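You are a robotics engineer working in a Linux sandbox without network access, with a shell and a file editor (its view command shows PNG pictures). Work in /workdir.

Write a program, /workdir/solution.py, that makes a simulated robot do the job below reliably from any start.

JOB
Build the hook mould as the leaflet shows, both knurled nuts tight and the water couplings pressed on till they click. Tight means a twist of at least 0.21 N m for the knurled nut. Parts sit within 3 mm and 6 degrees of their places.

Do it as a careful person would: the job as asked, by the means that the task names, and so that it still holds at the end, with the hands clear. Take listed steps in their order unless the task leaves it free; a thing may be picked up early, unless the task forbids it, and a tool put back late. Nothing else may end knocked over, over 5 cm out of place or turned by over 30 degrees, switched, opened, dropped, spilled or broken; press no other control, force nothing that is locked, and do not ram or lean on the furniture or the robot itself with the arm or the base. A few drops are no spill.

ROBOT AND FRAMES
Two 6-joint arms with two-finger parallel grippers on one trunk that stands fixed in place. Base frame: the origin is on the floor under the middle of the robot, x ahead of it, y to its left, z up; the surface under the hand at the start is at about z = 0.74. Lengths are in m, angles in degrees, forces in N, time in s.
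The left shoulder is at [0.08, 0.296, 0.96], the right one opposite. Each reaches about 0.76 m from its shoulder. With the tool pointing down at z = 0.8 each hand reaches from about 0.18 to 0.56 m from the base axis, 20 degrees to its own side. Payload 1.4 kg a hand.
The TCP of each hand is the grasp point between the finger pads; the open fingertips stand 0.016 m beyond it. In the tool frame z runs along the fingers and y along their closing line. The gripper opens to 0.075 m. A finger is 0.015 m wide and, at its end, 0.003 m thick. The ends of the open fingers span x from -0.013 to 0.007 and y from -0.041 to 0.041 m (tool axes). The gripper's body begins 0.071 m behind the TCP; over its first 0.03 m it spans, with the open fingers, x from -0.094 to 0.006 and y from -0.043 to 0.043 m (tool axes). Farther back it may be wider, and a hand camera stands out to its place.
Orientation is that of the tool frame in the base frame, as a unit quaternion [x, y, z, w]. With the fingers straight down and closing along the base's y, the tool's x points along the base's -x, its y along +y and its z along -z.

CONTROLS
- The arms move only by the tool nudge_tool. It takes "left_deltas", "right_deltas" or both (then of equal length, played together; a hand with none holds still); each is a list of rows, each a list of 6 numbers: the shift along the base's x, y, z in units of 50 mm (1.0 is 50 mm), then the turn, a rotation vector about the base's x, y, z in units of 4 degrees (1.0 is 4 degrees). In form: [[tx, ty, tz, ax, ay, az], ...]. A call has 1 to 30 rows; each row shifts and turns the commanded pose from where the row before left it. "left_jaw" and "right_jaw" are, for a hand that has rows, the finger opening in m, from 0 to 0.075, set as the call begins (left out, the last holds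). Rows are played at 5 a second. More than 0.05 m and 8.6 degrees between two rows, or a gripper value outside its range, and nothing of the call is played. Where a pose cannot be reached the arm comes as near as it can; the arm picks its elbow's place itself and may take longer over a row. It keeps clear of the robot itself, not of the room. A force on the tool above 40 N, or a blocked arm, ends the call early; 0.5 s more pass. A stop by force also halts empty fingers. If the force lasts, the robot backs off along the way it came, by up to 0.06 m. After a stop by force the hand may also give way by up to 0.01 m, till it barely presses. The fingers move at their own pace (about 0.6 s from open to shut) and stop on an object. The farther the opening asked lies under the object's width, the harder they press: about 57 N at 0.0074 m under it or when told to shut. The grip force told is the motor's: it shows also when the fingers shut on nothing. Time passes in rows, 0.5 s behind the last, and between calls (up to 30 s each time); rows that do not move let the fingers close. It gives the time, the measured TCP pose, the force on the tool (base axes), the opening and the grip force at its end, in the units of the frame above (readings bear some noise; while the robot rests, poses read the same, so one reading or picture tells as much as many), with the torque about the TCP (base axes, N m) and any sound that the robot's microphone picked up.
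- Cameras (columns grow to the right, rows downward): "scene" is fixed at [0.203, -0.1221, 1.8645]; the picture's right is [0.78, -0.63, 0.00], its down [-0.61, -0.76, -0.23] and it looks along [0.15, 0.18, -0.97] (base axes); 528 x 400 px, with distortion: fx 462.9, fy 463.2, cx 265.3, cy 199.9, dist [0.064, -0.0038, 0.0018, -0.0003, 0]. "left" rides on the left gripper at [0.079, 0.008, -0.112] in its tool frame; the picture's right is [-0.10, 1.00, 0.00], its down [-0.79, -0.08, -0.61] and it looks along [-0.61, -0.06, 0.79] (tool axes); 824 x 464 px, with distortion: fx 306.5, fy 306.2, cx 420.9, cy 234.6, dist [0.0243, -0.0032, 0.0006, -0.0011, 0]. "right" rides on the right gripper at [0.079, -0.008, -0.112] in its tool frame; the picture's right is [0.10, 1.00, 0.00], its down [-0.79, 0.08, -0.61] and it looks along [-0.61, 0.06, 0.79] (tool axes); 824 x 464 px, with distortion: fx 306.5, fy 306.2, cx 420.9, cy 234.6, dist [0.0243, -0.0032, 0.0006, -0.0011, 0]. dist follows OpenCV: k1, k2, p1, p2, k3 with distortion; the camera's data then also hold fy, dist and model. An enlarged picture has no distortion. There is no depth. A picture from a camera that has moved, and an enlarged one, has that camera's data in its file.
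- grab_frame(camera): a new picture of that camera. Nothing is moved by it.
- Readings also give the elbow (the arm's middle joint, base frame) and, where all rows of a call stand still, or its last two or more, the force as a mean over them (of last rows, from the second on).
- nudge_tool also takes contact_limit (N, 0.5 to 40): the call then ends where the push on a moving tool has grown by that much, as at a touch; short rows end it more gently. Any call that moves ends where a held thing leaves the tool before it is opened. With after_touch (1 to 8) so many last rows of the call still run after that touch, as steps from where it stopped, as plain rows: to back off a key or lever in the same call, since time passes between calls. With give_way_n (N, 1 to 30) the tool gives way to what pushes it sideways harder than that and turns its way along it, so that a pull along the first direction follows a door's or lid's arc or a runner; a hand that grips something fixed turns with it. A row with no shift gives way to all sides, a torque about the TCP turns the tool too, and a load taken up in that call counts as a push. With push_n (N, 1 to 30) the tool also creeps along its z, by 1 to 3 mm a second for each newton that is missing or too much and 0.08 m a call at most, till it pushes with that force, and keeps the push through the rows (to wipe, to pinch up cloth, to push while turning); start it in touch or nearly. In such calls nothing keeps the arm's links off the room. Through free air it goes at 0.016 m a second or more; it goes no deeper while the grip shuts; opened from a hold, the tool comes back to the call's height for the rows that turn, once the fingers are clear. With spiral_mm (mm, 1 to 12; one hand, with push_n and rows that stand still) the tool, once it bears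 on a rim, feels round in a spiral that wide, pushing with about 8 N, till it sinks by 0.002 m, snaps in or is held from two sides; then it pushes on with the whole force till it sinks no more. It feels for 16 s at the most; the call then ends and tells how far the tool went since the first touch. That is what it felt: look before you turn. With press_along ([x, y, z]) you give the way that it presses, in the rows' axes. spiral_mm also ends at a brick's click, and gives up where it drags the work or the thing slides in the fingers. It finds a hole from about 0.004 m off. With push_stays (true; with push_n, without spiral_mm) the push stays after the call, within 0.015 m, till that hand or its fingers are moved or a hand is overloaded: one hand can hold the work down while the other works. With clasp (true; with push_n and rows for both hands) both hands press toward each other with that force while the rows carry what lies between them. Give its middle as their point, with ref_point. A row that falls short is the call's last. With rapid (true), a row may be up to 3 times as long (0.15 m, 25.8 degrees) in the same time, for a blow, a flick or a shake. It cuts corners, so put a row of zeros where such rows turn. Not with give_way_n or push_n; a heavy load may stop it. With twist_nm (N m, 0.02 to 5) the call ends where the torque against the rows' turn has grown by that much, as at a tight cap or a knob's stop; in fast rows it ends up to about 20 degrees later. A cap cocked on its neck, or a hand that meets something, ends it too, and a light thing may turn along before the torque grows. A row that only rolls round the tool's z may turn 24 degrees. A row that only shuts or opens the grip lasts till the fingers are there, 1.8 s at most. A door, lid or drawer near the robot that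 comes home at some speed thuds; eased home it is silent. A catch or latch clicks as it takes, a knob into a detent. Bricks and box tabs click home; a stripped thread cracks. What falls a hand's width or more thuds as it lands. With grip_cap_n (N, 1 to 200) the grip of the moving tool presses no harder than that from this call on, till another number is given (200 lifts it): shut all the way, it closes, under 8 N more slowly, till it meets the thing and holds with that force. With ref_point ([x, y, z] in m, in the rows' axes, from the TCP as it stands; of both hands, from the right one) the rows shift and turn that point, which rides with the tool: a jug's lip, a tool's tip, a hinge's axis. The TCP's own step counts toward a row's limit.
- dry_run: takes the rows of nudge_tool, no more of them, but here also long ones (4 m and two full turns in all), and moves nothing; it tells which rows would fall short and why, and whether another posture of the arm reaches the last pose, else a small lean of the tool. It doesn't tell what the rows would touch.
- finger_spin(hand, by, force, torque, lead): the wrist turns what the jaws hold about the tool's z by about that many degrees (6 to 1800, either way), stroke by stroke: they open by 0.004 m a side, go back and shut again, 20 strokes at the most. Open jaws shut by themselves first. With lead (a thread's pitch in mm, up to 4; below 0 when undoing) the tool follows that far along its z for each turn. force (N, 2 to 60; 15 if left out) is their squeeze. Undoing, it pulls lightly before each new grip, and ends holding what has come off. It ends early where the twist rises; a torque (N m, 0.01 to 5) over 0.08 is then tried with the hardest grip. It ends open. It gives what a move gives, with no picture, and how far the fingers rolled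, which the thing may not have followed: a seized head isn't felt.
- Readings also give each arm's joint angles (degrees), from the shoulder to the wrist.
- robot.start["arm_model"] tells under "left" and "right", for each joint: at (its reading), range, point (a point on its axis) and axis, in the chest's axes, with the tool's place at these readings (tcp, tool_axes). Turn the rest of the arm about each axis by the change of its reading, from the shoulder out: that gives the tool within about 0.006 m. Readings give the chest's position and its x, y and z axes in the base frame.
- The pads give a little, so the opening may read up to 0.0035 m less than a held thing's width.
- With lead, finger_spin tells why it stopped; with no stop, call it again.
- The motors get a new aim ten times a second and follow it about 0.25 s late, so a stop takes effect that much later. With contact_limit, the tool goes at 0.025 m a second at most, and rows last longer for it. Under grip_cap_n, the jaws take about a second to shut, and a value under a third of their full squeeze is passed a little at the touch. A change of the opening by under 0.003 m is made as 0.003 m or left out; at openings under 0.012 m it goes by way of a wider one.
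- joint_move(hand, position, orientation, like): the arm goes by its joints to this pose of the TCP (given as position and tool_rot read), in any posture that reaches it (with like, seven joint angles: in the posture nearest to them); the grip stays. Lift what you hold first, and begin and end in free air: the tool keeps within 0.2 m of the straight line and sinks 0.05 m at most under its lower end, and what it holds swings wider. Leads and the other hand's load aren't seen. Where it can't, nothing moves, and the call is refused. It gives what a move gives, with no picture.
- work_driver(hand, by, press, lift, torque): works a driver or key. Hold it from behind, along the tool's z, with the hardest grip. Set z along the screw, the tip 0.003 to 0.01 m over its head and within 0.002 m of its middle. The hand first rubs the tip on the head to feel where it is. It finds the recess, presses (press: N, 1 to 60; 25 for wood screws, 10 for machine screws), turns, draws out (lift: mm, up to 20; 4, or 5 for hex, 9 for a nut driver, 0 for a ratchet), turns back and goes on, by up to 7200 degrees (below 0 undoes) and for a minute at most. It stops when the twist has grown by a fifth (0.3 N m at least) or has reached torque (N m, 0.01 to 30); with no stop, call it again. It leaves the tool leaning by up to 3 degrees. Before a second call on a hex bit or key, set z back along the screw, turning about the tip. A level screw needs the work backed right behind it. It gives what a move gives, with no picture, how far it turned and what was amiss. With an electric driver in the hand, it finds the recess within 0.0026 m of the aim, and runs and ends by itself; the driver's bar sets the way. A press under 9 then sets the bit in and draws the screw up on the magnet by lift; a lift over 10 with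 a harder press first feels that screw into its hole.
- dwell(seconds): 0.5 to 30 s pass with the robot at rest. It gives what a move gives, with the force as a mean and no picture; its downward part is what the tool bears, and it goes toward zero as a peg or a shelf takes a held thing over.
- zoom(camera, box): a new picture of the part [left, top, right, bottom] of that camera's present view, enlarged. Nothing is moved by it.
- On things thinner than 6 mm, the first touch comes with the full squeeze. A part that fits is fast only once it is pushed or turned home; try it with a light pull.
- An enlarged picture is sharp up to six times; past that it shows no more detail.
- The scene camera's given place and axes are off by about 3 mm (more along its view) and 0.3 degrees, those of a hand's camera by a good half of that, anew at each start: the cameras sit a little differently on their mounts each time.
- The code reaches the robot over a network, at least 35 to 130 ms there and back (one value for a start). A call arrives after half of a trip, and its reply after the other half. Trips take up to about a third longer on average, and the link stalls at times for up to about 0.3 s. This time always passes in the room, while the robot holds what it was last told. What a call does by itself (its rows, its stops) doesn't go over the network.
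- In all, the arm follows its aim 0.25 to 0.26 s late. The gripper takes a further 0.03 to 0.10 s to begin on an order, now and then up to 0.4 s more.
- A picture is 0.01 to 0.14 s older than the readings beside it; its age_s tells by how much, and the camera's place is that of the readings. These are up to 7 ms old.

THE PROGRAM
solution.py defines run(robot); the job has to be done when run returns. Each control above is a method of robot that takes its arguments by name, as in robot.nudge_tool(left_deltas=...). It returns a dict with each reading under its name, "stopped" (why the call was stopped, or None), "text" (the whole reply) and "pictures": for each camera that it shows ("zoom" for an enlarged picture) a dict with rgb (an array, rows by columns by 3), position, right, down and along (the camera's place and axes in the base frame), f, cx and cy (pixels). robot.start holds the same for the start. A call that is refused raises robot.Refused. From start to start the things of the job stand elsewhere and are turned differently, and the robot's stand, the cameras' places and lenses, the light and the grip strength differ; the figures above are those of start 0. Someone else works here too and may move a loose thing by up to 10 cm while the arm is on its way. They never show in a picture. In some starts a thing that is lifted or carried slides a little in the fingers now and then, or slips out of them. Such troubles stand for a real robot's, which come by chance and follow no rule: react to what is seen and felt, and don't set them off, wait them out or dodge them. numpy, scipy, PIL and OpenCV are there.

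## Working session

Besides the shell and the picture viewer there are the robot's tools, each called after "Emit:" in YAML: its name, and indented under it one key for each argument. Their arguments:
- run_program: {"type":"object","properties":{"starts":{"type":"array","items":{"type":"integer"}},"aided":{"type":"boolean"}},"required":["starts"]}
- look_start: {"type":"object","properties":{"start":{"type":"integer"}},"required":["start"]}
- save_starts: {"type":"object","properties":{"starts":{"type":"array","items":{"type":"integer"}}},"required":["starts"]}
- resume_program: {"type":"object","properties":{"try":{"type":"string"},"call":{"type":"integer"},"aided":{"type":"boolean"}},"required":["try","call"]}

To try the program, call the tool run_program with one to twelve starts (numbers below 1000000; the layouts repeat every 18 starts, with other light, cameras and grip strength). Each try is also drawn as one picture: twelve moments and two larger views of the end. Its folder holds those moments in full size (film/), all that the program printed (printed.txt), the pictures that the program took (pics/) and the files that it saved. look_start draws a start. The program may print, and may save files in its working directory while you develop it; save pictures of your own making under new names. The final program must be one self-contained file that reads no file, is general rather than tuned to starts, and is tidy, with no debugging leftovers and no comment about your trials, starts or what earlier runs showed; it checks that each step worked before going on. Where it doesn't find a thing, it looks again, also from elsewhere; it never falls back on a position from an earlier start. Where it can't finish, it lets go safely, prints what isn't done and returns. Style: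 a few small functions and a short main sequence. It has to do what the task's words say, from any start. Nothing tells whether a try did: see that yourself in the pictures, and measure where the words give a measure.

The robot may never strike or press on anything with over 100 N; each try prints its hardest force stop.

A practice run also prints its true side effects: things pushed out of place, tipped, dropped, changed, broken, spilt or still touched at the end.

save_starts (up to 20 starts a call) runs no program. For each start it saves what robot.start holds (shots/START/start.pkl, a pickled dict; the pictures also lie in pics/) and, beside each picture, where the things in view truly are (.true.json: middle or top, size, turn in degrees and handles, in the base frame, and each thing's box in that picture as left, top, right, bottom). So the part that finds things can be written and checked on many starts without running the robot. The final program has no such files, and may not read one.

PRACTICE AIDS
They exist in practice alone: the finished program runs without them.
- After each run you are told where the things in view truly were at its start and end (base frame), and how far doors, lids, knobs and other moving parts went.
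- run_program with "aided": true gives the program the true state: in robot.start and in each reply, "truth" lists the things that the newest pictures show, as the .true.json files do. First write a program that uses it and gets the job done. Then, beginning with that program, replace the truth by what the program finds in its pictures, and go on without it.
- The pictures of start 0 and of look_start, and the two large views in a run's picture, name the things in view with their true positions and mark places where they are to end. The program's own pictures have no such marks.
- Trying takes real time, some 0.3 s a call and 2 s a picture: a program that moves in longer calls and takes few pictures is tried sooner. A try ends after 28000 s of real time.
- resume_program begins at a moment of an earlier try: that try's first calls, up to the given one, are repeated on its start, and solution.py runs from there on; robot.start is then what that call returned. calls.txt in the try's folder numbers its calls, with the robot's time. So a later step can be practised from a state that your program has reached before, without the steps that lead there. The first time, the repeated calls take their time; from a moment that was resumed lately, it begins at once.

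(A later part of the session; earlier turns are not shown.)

```bash
cd /workdir && cat src/d_*.py src/e_*.py
```

```text
# ---------------------------------------------------------------- fitting shapes to pictures

class View:
    """A picture from an arm's camera, with the hand as a body whose pose can be fitted."""

    def __init__(self, picture, arm):
        self.arm, self.q, self.hand, self.rgb = arm, arm.q, arm.hand(), picture["rgb"]
        self.f = np.array([picture["f"], picture.get("fy", picture["f"])])
        self.centre = np.array([picture["cx"], picture["cy"]])
        self.dist = picture.get("dist", np.zeros(5))
        self.size = np.array(self.rgb.shape[1::-1])
        smooth = cv2.GaussianBlur(self.rgb.astype(np.float32), (0, 0), 0.7)
        self.gx, self.gy = (cv2.Sobel(smooth, -1, i, 1 - i, scale=1 / 8) for i in (1, 0))
        self.tints = tints_of(smooth)

    @property
    def camera(self):
        return self.hand.pose @ self.arm.mount

    def project(self, points):
        p = apply(inv(self.camera), points)
        x, y = (np.where(p[..., 2] > 20, p[..., i] / np.maximum(p[..., 2], 20), 2.0).clip(-2, 2) for i in (0, 1))
        k1, k2, p1, p2, _ = self.dist
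        r2 = x * x + y * y
        s = 1 + r2 * (k1 + k2 * r2) + 2 * (p1 * y + p2 * x)
        return np.stack((x * s + p2 * r2, y * s + p1 * r2), -1) * self.f + self.centre

    def inside(self, uv, border=3):
        return np.all((uv > border) & (uv < self.size - 1 - border), axis=-1)

    def directions(self, blur):
        """The picture's edge directions, as vectors of twice their angle."""
        xx, yy, xy = (np.einsum("ijk,ijk->ij", a, b) for a, b in ((self.gx,) * 2, (self.gy,) * 2, (self.gx, self.gy)))
        return cv2.GaussianBlur(np.dstack((yy - xx, -2 * xy)) / (xx + yy + 80)[..., None], (0, 0), blur)


def tints_of(rgb):
    """Sort the pixels into the blue of the bare table and the colours of the parts."""
    r, g, b = np.moveaxis(rgb / (rgb.sum(2, keepdims=True) + 20), 2, 0)
    blueness = b - r
    table = np.median(blueness[blueness > min(0.06, np.percentile(blueness, 90))])
    tests = r - g > 0.2, blueness < -0.08, (blueness < 0.4 * table) | (g > b), blueness > table + 0.1
    return np.select(tests, (RED, BRASS, GREY, BLUE), BARE).astype(np.uint8)


def sample(image, uv):
    return cv2.remap(image, uv.astype(np.float32), None, cv2.INTER_LINEAR)


class Solids:
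    """All convex solids of some bodies, in the base frame."""

    def __init__(self, bodies):
        self.centres = np.vstack([apply(b.pose, b.shape.centres) for b in bodies])
        self.radii = np.concatenate([b.shape.radii for b in bodies])
        self.planes = np.vstack([b.shape.planes @ inv(b.pose) for b in bodies])

    def hide(self, eye, points):
        """Which points cannot be seen from eye?"""
        rays, centres = points - eye, self.centres - eye
        along = (rays / norm(rays)[:, None]) @ centres.T
        near = (np.sum(centres ** 2, 1) - along ** 2 < self.radii ** 2) & (along - self.radii < norm(rays)[:, None])
        i, j = np.nonzero(near)
        height = (self.planes @ np.r_[eye, 1] + 0.25)[j]
        rate = np.einsum("nkd,nd->nk", self.planes[j, :, :3], rays[i]) + 1e-9
        enter = np.where(rate < 0, -height / rate, 0).max(1, initial=0)
        leave = np.where(rate > 0, -height / rate, 1).min(1, initial=1)
        return np.bincount(i[enter < leave], minlength=len(points)) > 0

    def distance(self, points, limit=30.0):
        """A lower bound of each point's distance from the solids (below zero: inside), up to limit."""
        i, j = np.nonzero(norm(points[:, None] - self.centres) < self.radii + limit)
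        out = np.full(len(points), limit)
        np.minimum.at(out, i, (np.einsum("nkd,nd->nk", self.planes[j, :, :3], points[i]) + self.planes[j, :, 3]).max(1))
        return out


class Edges:
    """The edges of some bodies that a view should show, and what the picture has across them."""

    def __init__(self, view, bodies, solids):
        self.view, self.bodies = view, bodies
        eye = view.camera[:3, 3]
        local = [b.shape.edges(apply(inv(b.pose), eye)) for b in bodies]
        points = np.vstack([apply(b.pose, p) for b, (p, _) in zip(bodies, local)])
        steps = np.vstack([s @ b.pose[:3, :3].T for b, (_, s) in zip(bodies, local)])
        uv = view.project(points)
        keep = np.flatnonzero(view.inside(uv))
        keep = keep[~solids.hide(eye, points[keep])]
        self.owner = np.repeat(np.arange(len(bodies)), [len(p) for p, _ in local])[keep]
        self.local, self.uv = np.vstack([p for p, _ in local])[keep], uv[keep]
        self.points, self.steps = points[keep], steps[keep]
        along = (view.project(points[keep] + 0.1 * steps[keep]) - self.uv) * 10
        self.weight = np.minimum(norm(along) / 5, 1)
        self.normal = along[:, ::-1] * (1, -1) / (norm(along)[:, None] + 1e-9)

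    def search(self, reach):
        """Keep the strongest steps of colour within reach (pixels) of each edge point."""
        offsets = np.arange(-reach - 1, reach + 2.0)
        uv = self.uv[:, None] + self.normal[:, None] * offsets[:, None]
        gx, gy = sample(self.view.gx, uv), sample(self.view.gy, uv)
        nx, ny = self.normal[:, 0, None, None], self.normal[:, 1, None, None]
        across, along = norm(gx * nx + gy * ny), norm(gx * ny - gy * nx)
        a, b, c = across[:, :-2], across[:, 1:-1], across[:, 2:]
        peak = (b > a) & (b >= c) & (b > 1.6 * along[:, 1:-1]) & self.view.inside(uv[:, 1:-1], 1)
        strength = peak * b * b / (b * b + 30) * np.minimum(0.4 + b / 50, 1.3)
        place = offsets[1:-1] + 0.5 * (a - c) / np.minimum(a - 2 * b + c, -1e-6) * peak
        best = np.argsort(-strength, axis=1)[:, :4]
        self.strength, self.place = (np.take_along_axis(v, best, 1) for v in (strength, place))
        return self

    def match(self, spread):
        """The points in the base frame, how far each is from its picture edge, and how sure that is."""
        poses = np.array([b.pose for b in self.bodies])[self.owner]
        points = np.einsum("nij,nj->ni", poses[:, :3, :3], self.local) + poses[:, :3, 3]
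        gaps = self.place - np.sum((self.view.project(points) - self.uv) * self.normal, 1)[:, None]
        w = self.strength * np.exp(-0.5 * (gaps / spread) ** 2)
        return points, np.sum(w * gaps, 1) / (w.sum(1) + 1e-9), w.sum(1) / (w.sum(1) + 0.15)

    def slope(self, points):
        """Pixels across the edge for each mm that a point moves."""
        R = self.view.camera[:3, :3]
        p = apply(inv(self.view.camera), points)
        depth = np.maximum(p[:, 2:], 20)
        g = np.c_[self.normal, -np.sum(self.normal * p[:, :2], 1, keepdims=True) / depth]
        return g * self.view.f[0] / depth @ R.T


def twist_slope(T, points, slope):
    """Turn slopes per mm of point motion into slopes per twist of the frame T."""
    return np.c_[slope @ T[:3, :3], np.radians(np.cross(points - T[:3, 3], slope) @ T[:3, :3])]


class Hint:
    """Expect a body at pose T (relative to an anchor, if given), with sigmas or a covariance in `axes`."""

    def __init__(self, body, doubt, T, anchor=None, axes=np.eye(4)):
        self.body, self.pose, self.anchor, self.axes = body, T, anchor, axes
        self.weight = np.linalg.inv(np.linalg.cholesky(doubt) if np.ndim(doubt) == 2 else np.diag(doubt))

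    def rows(self):
        expected = (self.anchor.pose @ self.pose if self.anchor else self.pose) @ self.axes
        slopes = {self.body: self.weight @ carry_twist(self.axes)}
        if self.anchor:
            slopes[self.anchor] = -self.weight @ carry_twist(self.pose @ self.axes)
        return -self.weight @ to_twist(inv(expected) @ self.body.pose @ self.axes), slopes


def carry_twist(T):
    """The matrix that gives, for a twist of a frame, the twist of the frame T that is fixed in it."""
    R = T[:3, :3].T
    return np.block([[R, R @ np.radians(np.cross(np.eye(3), T[:3, 3])).T], [np.zeros((3, 3)), R]])


def fit(views, bodies, hints, others=(), reaches=(8, 4, 2)):
    """Move the hinted bodies and cameras until the bodies' edges lie on the pictures' edges.

    `others` only hide things. Returns, for each body, the share of its visible edge points that
    have a picture edge on them and the number of those points, and for each hinted one its covariance.
    """
    free = {b: slice(6 * i, 6 * i + 6) for i, b in enumerate(dict.fromkeys(h.body for h in hints))}
    information = np.eye(6 * len(free))
    for reach in reaches:
        solids = Solids([*bodies, *others])
        found = [e.search(reach) for e in (Edges(v, bodies, solids) for v in views) if len(e.uv)]
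        for spread in np.geomspace(0.6 * reach, max(0.25 * reach, 0.7), 4) if free else ():
            rows = [edge_rows(e, spread, free) for e in found] + [hint_rows(h, free) for h in hints]
            J, r = np.vstack([j for j, _ in rows]), np.concatenate([r for _, r in rows])
            information = J.T @ J
            step = np.linalg.solve(information, J.T @ r)
            for body, columns in free.items():
                body.pose = body.pose @ from_twist(step[columns])
    hit, seen = np.zeros((2, len(bodies)))
    for e in found:
        hit += np.bincount(e.owner, e.weight * e.match(0.8)[2], len(bodies))
        seen += np.bincount(e.owner, e.weight, len(bodies))
    covariance = np.linalg.inv(information)
    return Fit(dict(zip(bodies, hit / (seen + 1e-6))), dict(zip(bodies, seen)),
               {b: covariance[c, c] for b, c in free.items()})


class Fit:
    def __init__(self, share, seen, covariance):
        self.share, self.seen, self.covariance = share, seen, covariance


def edge_rows(edges, spread, free):
    points, gaps, sure = edges.match(spread)
    slope, J = edges.slope(points), np.zeros((len(gaps), 6 * len(free)))
    if edges.view.hand in free:
        J[:, free[edges.view.hand]] = -twist_slope(edges.view.hand.pose, points, slope)
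    for i, body in enumerate(edges.bodies):
        if body in free:
            own = edges.owner == i
            J[own, free[body]] += twist_slope(body.pose, points[own], slope[own])
    w = np.sqrt(edges.weight * sure) / (1.3 * spread)
    return J * w[:, None], gaps * w


def hint_rows(hint, free):
    r, slopes = hint.rows()
    J = np.zeros((6, 6 * len(free)))
    for body, slope in slopes.items():
        if body in free:
            J[:, free[body]] = slope
    return J, r


# ---------------------------------------------------------------- finding things

GRID = np.stack(np.meshgrid(np.arange(140, 820, 5), np.arange(-640, 640, 5), TABLE), -1)[:, :, 0]


def resting(body, sigma, eye=None):
    """Expect a body to rest on the table within sigma of where it is; its size says little on its distance from eye."""
    doubt = np.diag([sigma, sigma, 0.15, 0.15, 0.15, 30 * sigma / body.shape.high[0] ** 0.9]) ** 2
    if eye is not None:
        ray = apply(inv(body.footing()), eye) * 0.15 / body.shape.high[1]
        doubt[:3, :3] += np.outer(ray, ray)
    return Hint(body, doubt, body.footing() @ body.stance, axes=inv(body.stance))


def agreement(view, directions, poses, points, steps):
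    """How well some edges lie on the picture's edges, for each of many poses."""
    uv = view.project(apply_all(poses, points))
    x, y = np.moveaxis(view.project(apply_all(poses, points + 0.2 * steps)) - uv, -1, 0)
    found = sample(directions, uv)
    return np.mean((found[..., 0] * (x * x - y * y) + found[..., 1] * 2 * x * y) / (x * x + y * y + 0.01), 1)


def align(view, bodies, others, frame, covariance):
    """The shift of some bodies, within a wide doubt in the frame's axes, that best lays them on the picture."""
    edges = Edges(view, bodies, Solids([*bodies, *others]))
    pick, twists = some(len(edges.uv), 300), np.zeros((30, 6))
    points, steps = apply(inv(frame), edges.points[pick]), edges.steps[pick] @ frame[:3, :3]
    for blur, scale in ((6, 1.3), (4, 0.6), (3, 0.3), (2, 0.15), (1.2, 0.07)) if len(pick) else ():
        twists = np.repeat(twists, 30, 0) + scale * RANDOM.multivariate_normal(np.zeros(6), covariance, 900)
        score = agreement(view, view.directions(blur), frame @ from_twists(twists), points, steps)
        twists = twists[np.argsort(-score)[:30]]
    return frame @ from_twist(twists[0]) @ inv(frame)


def unexplained(view, bodies):
    """The picture's tints, without its border and the places that known bodies cover."""
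    tints = view.tints.copy()
    tints[[0, -1]] = tints[:, [0, -1]] = UNSEEN
    for body in bodies:
        for corners in body.shape.corners:
            points = apply(body.pose, corners)
            if apply(inv(view.camera), points)[:, 2].min() > 20:
                outline = cv2.convexHull(view.project(points).round().astype(np.int32))
                cv2.fillConvexPoly(tints, outline, UNSEEN)
                cv2.polylines(tints, [outline], True, UNSEEN, 3)
    return tints


def tints_at(view, tints, points):
    u, v = np.moveaxis(view.project(points).round().clip(0, view.size - 1).astype(int), -1, 0)
    return tints[v, u]


def open_table(view):
    """Which cells of GRID are not part of something big that is no table, like the floor or the leaflet."""
    foreign = np.uint8(tints_at(view, view.tints, GRID) != BARE)
    return cv2.dilate(cv2.erode(foreign, np.ones((21, 21))), np.ones((23, 23))) == 0


def likeness(view, tints, shape, stance, poses, count):
    """For each footing: the share of the shape that shows its tints, and of its surroundings that is table."""
    skin = apply(stance, shape.skin)
    mirrors = (shape.tints == GREY) & (skin[:, 2] < np.percentile(skin[:, 2], 65) - 0.1)
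    pick = np.flatnonzero((shape.tints != UNSEEN) & ~mirrors)
    pick = pick[some(len(pick), count)]
    middle, half = (skin.max(0) + skin.min(0)) / 2, np.ptp(skin, axis=0) / 2
    inner = middle + (skin[pick] - middle) * np.maximum(1 - 2 / half, 0.7)
    a = np.linspace(0, 2 * np.pi, count // 2, endpoint=False)
    around = (middle + (half + 9) * (1.3 * np.c_[np.cos(a), np.sin(a), 0 * a]).clip(-1, 1)) * (1, 1, 0)
    on, off = (tints_at(view, tints, apply_all(poses, p)) for p in (inner, around))
    return np.mean((on == shape.tints[pick]) + 0.4 * (on == UNSEEN), 1), np.mean((off == BARE) + 0.5 * (off == UNSEEN), 1)


def candidates(view, tints, kind, stance, around=None):
    """The few places on the table where a thing of this kind would best explain the picture."""
    shape, above = SHAPES[kind], 1e3 * stance[2, :3]
    near = norm(GRID - view.camera[:3, 3]) < 1.9 * (view.camera[2, 3] - TABLE)
    if around is not None:
        near = norm(GRID[..., :2] - around[:2]) < 25
    height = np.percentile(apply(stance, shape.skin)[:, 2], 65)
    seeds = GRID[near & open_table(view) & (tints_at(view, tints, GRID + (0, 0, height)) == shape.tint)]
    period = TURNS[kind] if lean(stance) < 1 else 360
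    twists = np.repeat(np.c_[seeds, 0 * seeds][some(len(seeds), 1000)], 12 if period else 1, 0)
    twists[:, 5] = RANDOM.uniform(0, period, len(twists))
    points, steps = shape.edges(above)
    pick = np.flatnonzero(~Solids([Body(kind, np.eye(4))]).hide(above, points))
    pick = pick[some(len(pick), 80)]
    points, steps = apply(stance, points[pick]), steps[pick] @ stance[:3, :3].T
    wander = np.array([4, 4, 0, 0, 0, min(300 / shape.high[0], 15, period)])
    for blur, keep, scale in ((0, 60, 1), (2.5, 30, 0.5), (1.5, 12, 0.25), (1.0, 4, 0)):
        if not len(twists):
            return []
        poses = from_twists(twists)
        colour, bare = likeness(view, tints, shape, stance, poses, 48 if blur else 24)
        score = colour + 0.7 * bare + (blur and 1.5 * blur * agreement(view, view.directions(blur), poses, points, steps))
        best = distinct(twists, np.where((colour > 0.4) & (bare > 0.3), score, -1), 3 * wander * max(scale, 0.5), keep)
        twists = np.repeat(best, 25 if scale else 1, 0)
        twists += scale * wander * RANDOM.normal(size=twists.shape)
    return [Body(kind, T @ stance, stance) for T in from_twists(twists)]


def distinct(twists, score, apart, count):
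    """The best twists, no two of them alike."""
    chosen = []
    while len(chosen) < count and score.max() > 0:
        chosen.append(twists[score.argmax()])
        score = np.where(np.all(np.abs(twists - chosen[-1]) <= apart, 1), -1, score)
    return np.reshape(chosen, (-1, 6))


def find(view, kind, known, stances, near=None):
    """The thing of a kind that the picture shows best besides the known bodies, if any."""
    tints, best = unexplained(view, known), (0, None)
    for body in [b for stance in stances for b in candidates(view, tints, kind, stance, near)]:
        result = fit([view], [body], [resting(body, 3)], known, reaches=(4, 2))
        body.share, seen = result.share[body], result.seen[body]
        colour, bare = likeness(view, tints, body.shape, body.stance, body.footing()[None], 100)
        need = 0.42 if body.shape.tint == BLUE else 0.55 + 0.5 * max(0.7 - bare[0], 0)
        FOUND(view, kind, body.share, seen, colour[0], bare[0], body)  #D
        if body.share > need and seen > 0.08 * len(body.shape.points) and colour > 0.6:
            best = max(best, ((body.share + colour[0] - 0.9) * seen ** 0.5, body), key=lambda b: b[0])
    return best[1]


def find_base(view):
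    """The base in a picture from an arm that is not yet calibrated: (merit, hand's pose seen from the base)."""
    start, prior, found = view.hand.pose, view.arm.model.expect(view.q), [(0, None)]
    for base in candidates(view, unexplained(view, [view.hand]), "base", np.eye(4)):
        swing = carry_twist(inv(base.pose) @ start) * (5, 5, 6, 2.5, 2.5, 1.5)
        view.hand.pose = inv(align(view, [base], [view.hand], start, swing @ swing.T)) @ start
        result = fit([view], [base], [Hint(view.hand, prior, start), resting(base, 20)], [view.hand], reaches=(5, 3, 2))
        found.append(((result.share[base] - 0.5) * result.seen[base], inv(base.pose) @ view.hand.pose))
        view.hand.pose = start
    return max(found, key=lambda f: f[0])
```

```bash
cd /workdir && cat src/f_*.py src/g_*.py
```

```text
class World:
    """What the robot believes: the base, the loose things on the table and the parts built in."""

    def __init__(self, arms):
        self.arms, self.base, self.loose, self.built = arms, None, [], {}
        self.table, self.fallen, self.lost_at = np.zeros(GRID.shape[:2], np.uint8), set(), {}

    def bodies(self):
        return [self.base, *self.built, *self.loose]

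    def missing(self, kind):
        held = [arm.held for arm in self.arms if arm.held]
        return COUNTS[kind] - sum(b.kind == kind for b in self.bodies() + held)

    def cloud(self, without=None):
        """Points on all obstacles. Far places where no table was seen count as the leaflet's slope."""
        unknown = cv2.morphologyEx(np.uint8(GRID[..., 0] > 540) * (1 - self.table), cv2.MORPH_OPEN, np.ones((9, 9)))
        depth = 5 * cv2.distanceTransform(unknown, cv2.DIST_L2, 3)[::2, ::2]
        slope = (GRID[::2, ::2] + depth[..., None] * (0, 0, 1.7))[(depth > 0) & (depth < 130)]
        return np.vstack([slope] + [apply(b.pose, b.shape.skin) for b in self.bodies() if b is not without])

    def calibrate(self, views):
        """Learn a fresh arm's errors from its views of the base, and find the things in them."""
        best = 0, None, None
        for view in views:
            best = max(best, (*find_base(view), view), key=lambda b: b[0])
            if best[0] > 50:
                break
        merit, seen_from_base, view = best
        if merit < 25:
            return False
        if self.base is None:
            T = view.hand.pose @ inv(seen_from_base)
            self.base = Body("base", flat(*T[:2, 3], TABLE, heading(T)))
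        options = [self.base.pose @ flat(0, 0, 0, a) @ seen_from_base for a in (0, 180)]
        self.update(view, min(options, key=lambda T: norm(to_twist(inv(T) @ view.hand.pose))))
        self.search(view)
        done, rest = [view], [v for v in views if v is not view]
        while rest:
            view = min(rest, key=lambda v: min(norm(v.q - d.q) for d in done))
            rest.remove(view)
            if self.update(view):
                self.search(view)
                done.append(view)
        return True

    def update(self, view, start=None, hints=()):
        """Fit the hand, what it holds and everything it sees. Tells whether the picture bears that out."""
        arm, hand = view.arm, view.hand
        hand.pose, prior = arm.model.tool(view.q), arm.model.expect(view.q)
        hints, held = [Hint(hand, prior, hand.pose), *hints], [arm.held] if arm.held else []
        if start is not None:
            hand.pose = start
        elif np.trace(prior[:3, :3]) > 6 and not held:
            hand.pose = inv(align(view, self.bodies(), [hand], hand.pose, prior)) @ hand.pose
        for body in held:
            arm.feel(view)
            hints.append(Hint(body, np.full(6, 0.1), arm.grip, hand))
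        bodies = [b for b in self.bodies() if view.inside(view.project(b.pose[:3, 3]), -150) or b is self.base] + held
        before, eye = {b: b.pose for b in bodies}, view.camera[:3, 3]
        hints += [resting(b, b.sigma, eye) for b in bodies if b in self.loose]
        hints += [self.built[b].hint(b) for b in bodies if b in self.built]
        result = fit([view], bodies, hints, [hand], reaches=(7, 4, 2))
        share = sum(result.share[b] * result.seen[b] for b in bodies) / (sum(result.seen.values()) + 20)
        for body in bodies:
            body.share = result.share[body] if result.seen[body] > min(0.12 * len(body.shape.points), 12) else None
            if share < 0.45 or result.share[body] < 0.45 or (held and body in self.loose):
                body.pose = before[body]
            elif body in self.loose:
                body.drop(eye)
                body.sigma = 0.6 + np.trace(result.covariance[body][:2, :2] / 2) ** 0.5
        SEEN(self, view, bodies, result, share)  #D
        if share < 0.45:
            return False
        arm.model.learn(view.q, hand.pose, result.covariance[hand])
        self.chart(view)
        return True

    def chart(self, view):
        """Mark where the view shows the bare table or a known thing on it."""
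        tints = unexplained(view, [view.hand])
        near = norm(GRID - view.camera[:3, 3]) < 2.5 * (view.camera[2, 3] - TABLE)
        bare = np.uint8(near & (tints_at(view, tints, GRID) == BARE))
        self.table |= cv2.morphologyEx(bare, cv2.MORPH_OPEN, np.ones((5, 5)))
        for body in [self.base, *self.loose]:
            cells = (apply(body.pose, np.vstack(body.shape.corners))[:, :2] - GRID[0, 0, :2]) / 5
            outline = cv2.convexHull(cells.round().astype(np.int32))
            cv2.polylines(cv2.fillConvexPoly(self.table, outline, 1), [outline], True, 1, 5)

    def find(self, view, kind, near=None):
        stances = STANCES[kind] if kind in self.fallen else STANCES[kind][:1]
        return find(view, kind, [*self.bodies(), view.hand], stances, near)

    def search(self, view, least=0.6):
        """Look again for the things that fit badly, forget those that are gone, and look for the missing."""
        for body in [b for b in self.loose if b.share is not None and b.share < least]:
            self.loose.remove(body)
            tints = unexplained(view, [*self.bodies(), view.hand])
            if likeness(view, tints, body.shape, body.stance, body.footing()[None], 100)[0] > 0.33:
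                better = self.find(view, body.kind)
                near = better and norm(better.pose[:3, 3] - body.pose[:3, 3]) < 60
                self.loose.append(better if better and better.share > body.share + (0.03 if near else 0.25) else body)
            else:
                self.lost_at[body.kind] = body.pose[:3, 3]
        for kind in SHAPES:
            while self.missing(kind) > 0 and (body := self.find(view, kind)):
                self.loose.append(body)
        for body in self.loose:
            body.share = None

    def confirm(self, view, body):
        """Does a close view show the body as it is believed to lie? If not, the belief is replaced."""
        self.loose.remove(body)
        rival = self.find(view, body.kind, body.footing()[:3, 3])
        alike = rival and rival.stance is body.stance and abs(yaw_between(rival, body)) < 20
        sure = (body.share or 0) > 0.5 and (not rival or alike or rival.share < body.share + 0.02)
        if sure or rival:
            self.loose.append(body if sure else rival)
        self.lost_at[body.kind] = body.pose[:3, 3]
        return sure


def yaw_between(a, b):
    period = (TURNS[a.kind] or 1e-3) if lean(a.stance) < 1 else 360
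    return (heading(a.footing()) - heading(b.footing()) + period / 2) % period - period / 2


class Seat:
    """Where a part belongs on an anchor, and how far above that it first meets a post, pin or rim."""

    def __init__(self, kind, anchor, place, entry):
        self.kind, self.anchor, self.place, self.entry = kind, anchor, place, entry

    def poses(self):
        return [self.anchor.pose @ self.place @ flat(0, 0, 0, a) for a in range(0, 360, TURNS[self.kind] or 15)]

    def nearest(self, T):
        """The one of the seat's equivalent poses that is most like T."""
        place, period = self.anchor.pose @ self.place, TURNS[self.kind] or 1e-3
        return place @ flat(0, 0, 0, round(heading(inv(place) @ T) / period) * period)

    def rise(self, body):
        """How far the body's highest corner stands above its place."""
        T = inv(self.nearest(body.pose)) @ body.pose
        return T[2, 3] + np.abs(T[2, :2]) @ body.shape.high[:2]

    def hint(self, body):
        size = body.shape.high[:2].max()
        doubt = 0.4, 0.4, body.sigma, 50 * body.sigma / size, 50 * body.sigma / size, 20 / size
        return Hint(body, doubt, inv(self.anchor.pose) @ self.nearest(body.pose), self.anchor)


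# ---------------------------------------------------------------- planning

HOVER = 55
ANY, ALONG, ACROSS = range(0, 180, 15), [90], [0]
ASKEW = 6  # the cost of a grasp that only serves to fetch a part nearer
PINCHES = {  # place along the part, height of the fingertips, directions of the closing line, width, cost
    "spacer": [(0, 14, ALONG, 30, 0), (0, 14, ACROSS, 56, 0.3), (0, 14, [65, 115], 50, ASKEW)],
    "ejector plate": [(0, 2.5, ACROSS, 50, 0), (0, 20, [69.7], 53, 2)],
    "pocket plate": [(0, 3, ACROSS, 56, 0), (0, 11.3, ALONG, 21, 3)],
    "cover plate": [(0, 2.5, ACROSS, 56, 0), (NIPPLE, 13.5, ANY, 7.2, ASKEW), (-NIPPLE, 13.5, ANY, 7.2, ASKEW)],
    "insert": [(0, 8.5, ACROSS, 48, 0), (0, 8.5, ALONG, 36, 1.5), (0, 6, [68, 112], 55, ASKEW), (0, 6, [20, 160], 62, ASKEW)],
    "runner bar": [(0, 8.5, ACROSS, 48, 0), (0, 8.5, ALONG, 14, 1.5), (0, 6, [50, 70, 110, 130], 45, ASKEW)],
    "spring": [(0, 7, ANY, 15.6, 0)],
    "nut": [(0, 3.5, ANY, 29.4, 0)],
    "bush": [(0, 15, ANY, 22, 0)],
    "ring": [(0, 2.5, ANY, 46, 0)],
    "coupling": [(0, 5, ANY, 17, 0)],
}
BULK = np.array([c for corners in hand_shape(60).corners for c in corners if c[2] < -30])


def pinches(kind, stance):
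    if lean(stance) < 1:
        return PINCHES[kind]
    length, width, height = np.ptp(apply(stance, np.vstack(SHAPES[kind].corners)), axis=0)
    tip = max(apply(stance, (0, 0, WAISTS[kind]))[2] - 6, 2)
    if TURNS[kind]:
        return [(0, tip, ACROSS, width, 0), (0, tip, ALONG, length, 0)]
    return [(0, tip, ACROSS if lean(stance) < 100 else ANY, width, 0)]


class Grasps:
    """The ways to take a part that rests in a stance, as poses of the hand in the part's frame."""

    def __init__(self, kind, stance):
        rows = []
        for x, tip, directions, width, cost in pinches(kind, stance):
            for tilt in (-40, -30, -20, -10, 0, 10, 20, 30, 40, 50, 55):
                height, R = tip + 6 * np.abs(turn(1, tilt)[2]).sum(), turn(1, 180 - tilt)
                rows += [(inv(stance) @ flat(x, 0, height, a + flip) @ pose(R=R) @ inv(PAD), width, cost, x != 0)
                         for a in directions for flip in (0, 180)]
        self.pose, self.width, self.cost, self.drags = map(np.array, zip(*rows))
        self.seats = (self.cost < ASKEW) & (lean(stance) < 1)


class Move:
    """Take a body by a grasp and bring it to a goal: its seat, or a stance on the table."""

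    def __init__(self, cost, arm, body, grasps, index, goal, stance=None):
        self.cost, self.arm, self.body, self.goal, self.stance = cost, arm, body, goal, stance
        self.origin = body.pose, body.stance
        self.grasp, self.width, self.drags = grasps.pose[index], grasps.width[index], grasps.drags[index]


def strain(arm, hands, rise):
    """How awkward poses of the hand are, also `rise` above; infinite where the arm cannot take them."""
    room = np.minimum(*(margin(arm.model.roughly(raised(hands, h))) for h in (0, rise)))
    cost = np.where(room > 0, 25 / (room.clip(0, 30) + 2.5) - 0.77 + 5 * (1 + hands[..., 2, 2]), np.inf)
    possible = np.isfinite(cost)
    bulk = apply_all(hands[possible], np.r_[BULK, inv(TCP)[None, :3, 3]])
    away = bulk[..., :2] - arm.model.frames(arm.q)[0][:2, 3]
    free = (bulk[..., 2].min(1) > TABLE + 6) & (norm(away).min(1) > 90) & (away[:, -1, 0] > 160)
    cost[possible] += np.where(free, 0, np.inf)
    return cost


def clearance(bodies, cloud, limit=12.0):
    solids = Solids(bodies)
    low, high = (solids.centres - solids.radii[:, None]).min(0), (solids.centres + solids.radii[:, None]).max(0)
    return solids.distance(cloud[np.all((cloud > low - limit) & (cloud < high + limit), 1)], limit).min(initial=limit)


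class Planner:
    """Finds the best move for one body: straight to a seat, or by way of a free spot on the table."""

    def __init__(self, world, body, goals, rise):
        self.world, self.body, self.goals, self.rise = world, body, np.array(goals), rise
        self.cloud, self.known = world.cloud(without=body), {}

    def crowding(self, place, grasp, width):
        hand = Body("hand", place @ grasp, shape=hand_shape(round(width + 8)))
        key = hand.pose.round(2).tobytes()
            room = clearance([hand], np.r_[self.cloud, apply(place, self.body.shape.skin)], 3.5)
            self.known[key] = (3.5 - room) ** 2 / 3 if room > 0.3 else np.inf

    def costs(self, places, grasps, rise, careful=True):
        """The cost for each arm, place of the body and grasp."""
        cost = np.array([strain(arm, places[:, None] @ grasps.pose, rise) for arm in self.world.arms])
        for i, j in zip(*np.nonzero(np.isfinite(cost).any(0))) if careful else ():
            cost[:, i, j] += self.crowding(places[i], grasps.pose[j], grasps.width[j])
        return cost

    def seating(self, grasps):
        slant = 1 + (self.goals[:, None] @ grasps.pose)[..., 2, 2]
        return self.costs(self.goals, grasps, self.rise) + 12 * slant + np.where(grasps.seats, 0, np.inf)

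    def spots(self, stance):
        """Poses of the body on free parts of the table near the base."""
        free = self.world.table.copy()
        i, j = ((self.cloud[:, :2] - GRID[0, 0, :2]) / 5).round().clip(0, np.array(free.shape[::-1]) - 1).astype(int).T
        free[j, i] = 0
        room = 5 * cv2.distanceTransform(free, cv2.DIST_L2, 3)
        twists = RANDOM.uniform((260, -450, TABLE, 0, 0, 0), (560, 450, TABLE, 0, 0, 360), (6000, 6))
        spots = from_twists(twists) @ stance
        skin = self.body.shape.skin[some(len(self.body.shape.skin), 150)]
        cells = (apply_all(spots, skin)[..., :2] - GRID[0, 0, :2]) / 5
        return spots[sample(room, cells).min(1) > 16][:300]

    def best(self):
        body, arms = self.body, self.world.arms
        grasps = Grasps(body.kind, body.stance)
        take = self.costs(body.pose[None], grasps, HOVER) + grasps.cost
        total = take + self.seating(grasps)
        a, g, n = np.unravel_index(total.argmin(), total.shape)
        moves = [Move(total[a, g, n], arms[a], body, grasps, n, self.goals[g])]
        for stance in STANCES[body.kind] if moves[0].cost > 4 else ():
            if lean(stance) < 1 or lean(stance) <= lean(body.stance) + 1:
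                moves += self.detours(grasps, take, stance)
        return min(moves, key=lambda move: move.cost)

    def detours(self, grasps, take, stance):
        spots, then = self.spots(stance), Grasps(self.body.kind, stance)
        seating, moves = self.seating(then).min(1, keepdims=True) + then.cost, []
        away = norm(spots[:, :2, 3] - self.goals[0, :2, 3])
        later = 30 + away / 50 + lean(stance) / 6
        second = np.minimum((self.costs(spots, then, HOVER, False) + seating).min((0, 2)), later)
        shift = norm(spots[:, :2, 3] - self.body.pose[:2, 3])[:, None] * np.where(grasps.drags, 0.03, 0.002)
        total = (take + self.costs(spots, grasps, HOVER, False) + shift).min(0).min(1) + second
        for i in np.argsort(total)[:60]:
            if not np.isfinite(total[i]) or len(moves) == 3:
                break
            first = take + self.costs(spots[i:i + 1], grasps, HOVER) + shift[i]
            if not self.slides(spots[i]):
                first[..., grasps.drags] = np.inf
            rest = min((self.costs(spots[i:i + 1], then, HOVER) + seating).min(), later[i])
            a, _, n = np.unravel_index(first.argmin(), first.shape)
            if np.isfinite(first.min()):
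                moves.append(Move(3 + first.min() + rest, self.world.arms[a], self.body, grasps, n, spots[i], stance))
        return moves

    def slides(self, goal):
        """Is the way free to drag the body over the table to the goal?"""
        way = [Body(self.body.kind, T) for T in between(self.body.pose, goal, 12)]
        return abs(heading(inv(self.body.pose) @ goal)) < 60 and clearance(way[1:], self.cloud) > 5


def lookout(world, point, distance, across=None):
    """An arm and a pose for it, chosen with some chance, from which its camera sees a point."""
    stands = [turn(2, yaw) @ turn(1, 180 - tilt) for yaw in range(0, 360, 20) for tilt in (-20, -10, 0, 10, 20)]
    hands = np.array([pose(point, R) @ pose((0.45 * distance - 60, 0, 112 - distance)) for R in stands])
    cost = np.array([strain(arm, hands, 20) for arm in world.arms]) + RANDOM.uniform(0, 1.5, (2, len(hands)))
    if across is not None:
        cost += 8 * np.abs(hands[:, :3, 1] @ turn(2, across)[:, 1]) ** 2
    cloud = world.cloud()
    for a, i in zip(*np.unravel_index(np.argsort(cost, axis=None)[:40], cost.shape)):
        if np.isfinite(cost[a, i]) and clearance([Body("hand", hands[i], shape=hand_shape(70))], cloud) > 11:
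            return world.arms[a], hands[i]
    return None, None


def between(a, b, count):
    """Poses from a to b."""
    return a @ from_twists(np.linspace(0, 1, count + 1)[:, None] * to_twist(inv(a) @ b))


def route(world, arm, goal, gap):
    """Joint waypoints to the goal: the lowest way that keeps the hand and its load clear of everything."""
    cloud, ends = world.cloud(), (arm.pose, arm.model.tool(goal))

    def room(q):
        T = arm.model.tool(q)
        bodies = [Body("hand", T, shape=hand_shape(round(gap)))] + [Body(b.kind, T @ arm.grip) for b in [arm.held] if b]
        lowest = min(apply(b.pose, np.vstack(b.shape.corners))[:, 2].min() for b in bodies)
        return min(clearance(bodies, cloud, 18.0), lowest - TABLE)

    need, best = min(room(arm.q) - 1, room(goal) - 1, 15), (-np.inf, None)
    for level in min(T[2, 3] for T in ends) + np.array([0, 30, 60, 90, 120, 160, 220]):
        path = [arm.model.joints(raised(T, max(level - T[2, 3], 0))).clip(LOW + 2, HIGH - 2) for T in ends]
        steps = int(np.abs(path[1] - path[0]) @ (9, 9, 8, 4.5, 3.5, 2) / 25) + 2
        least = min(room(q) - max(need, 15 * min(k, steps - 1 - k, 2) / 2) for k, q in enumerate(np.linspace(*path, steps)))
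        best = max(best, (least, path + [goal]), key=lambda b: b[0])
        if least >= 0:
            break
    return best[1]
```

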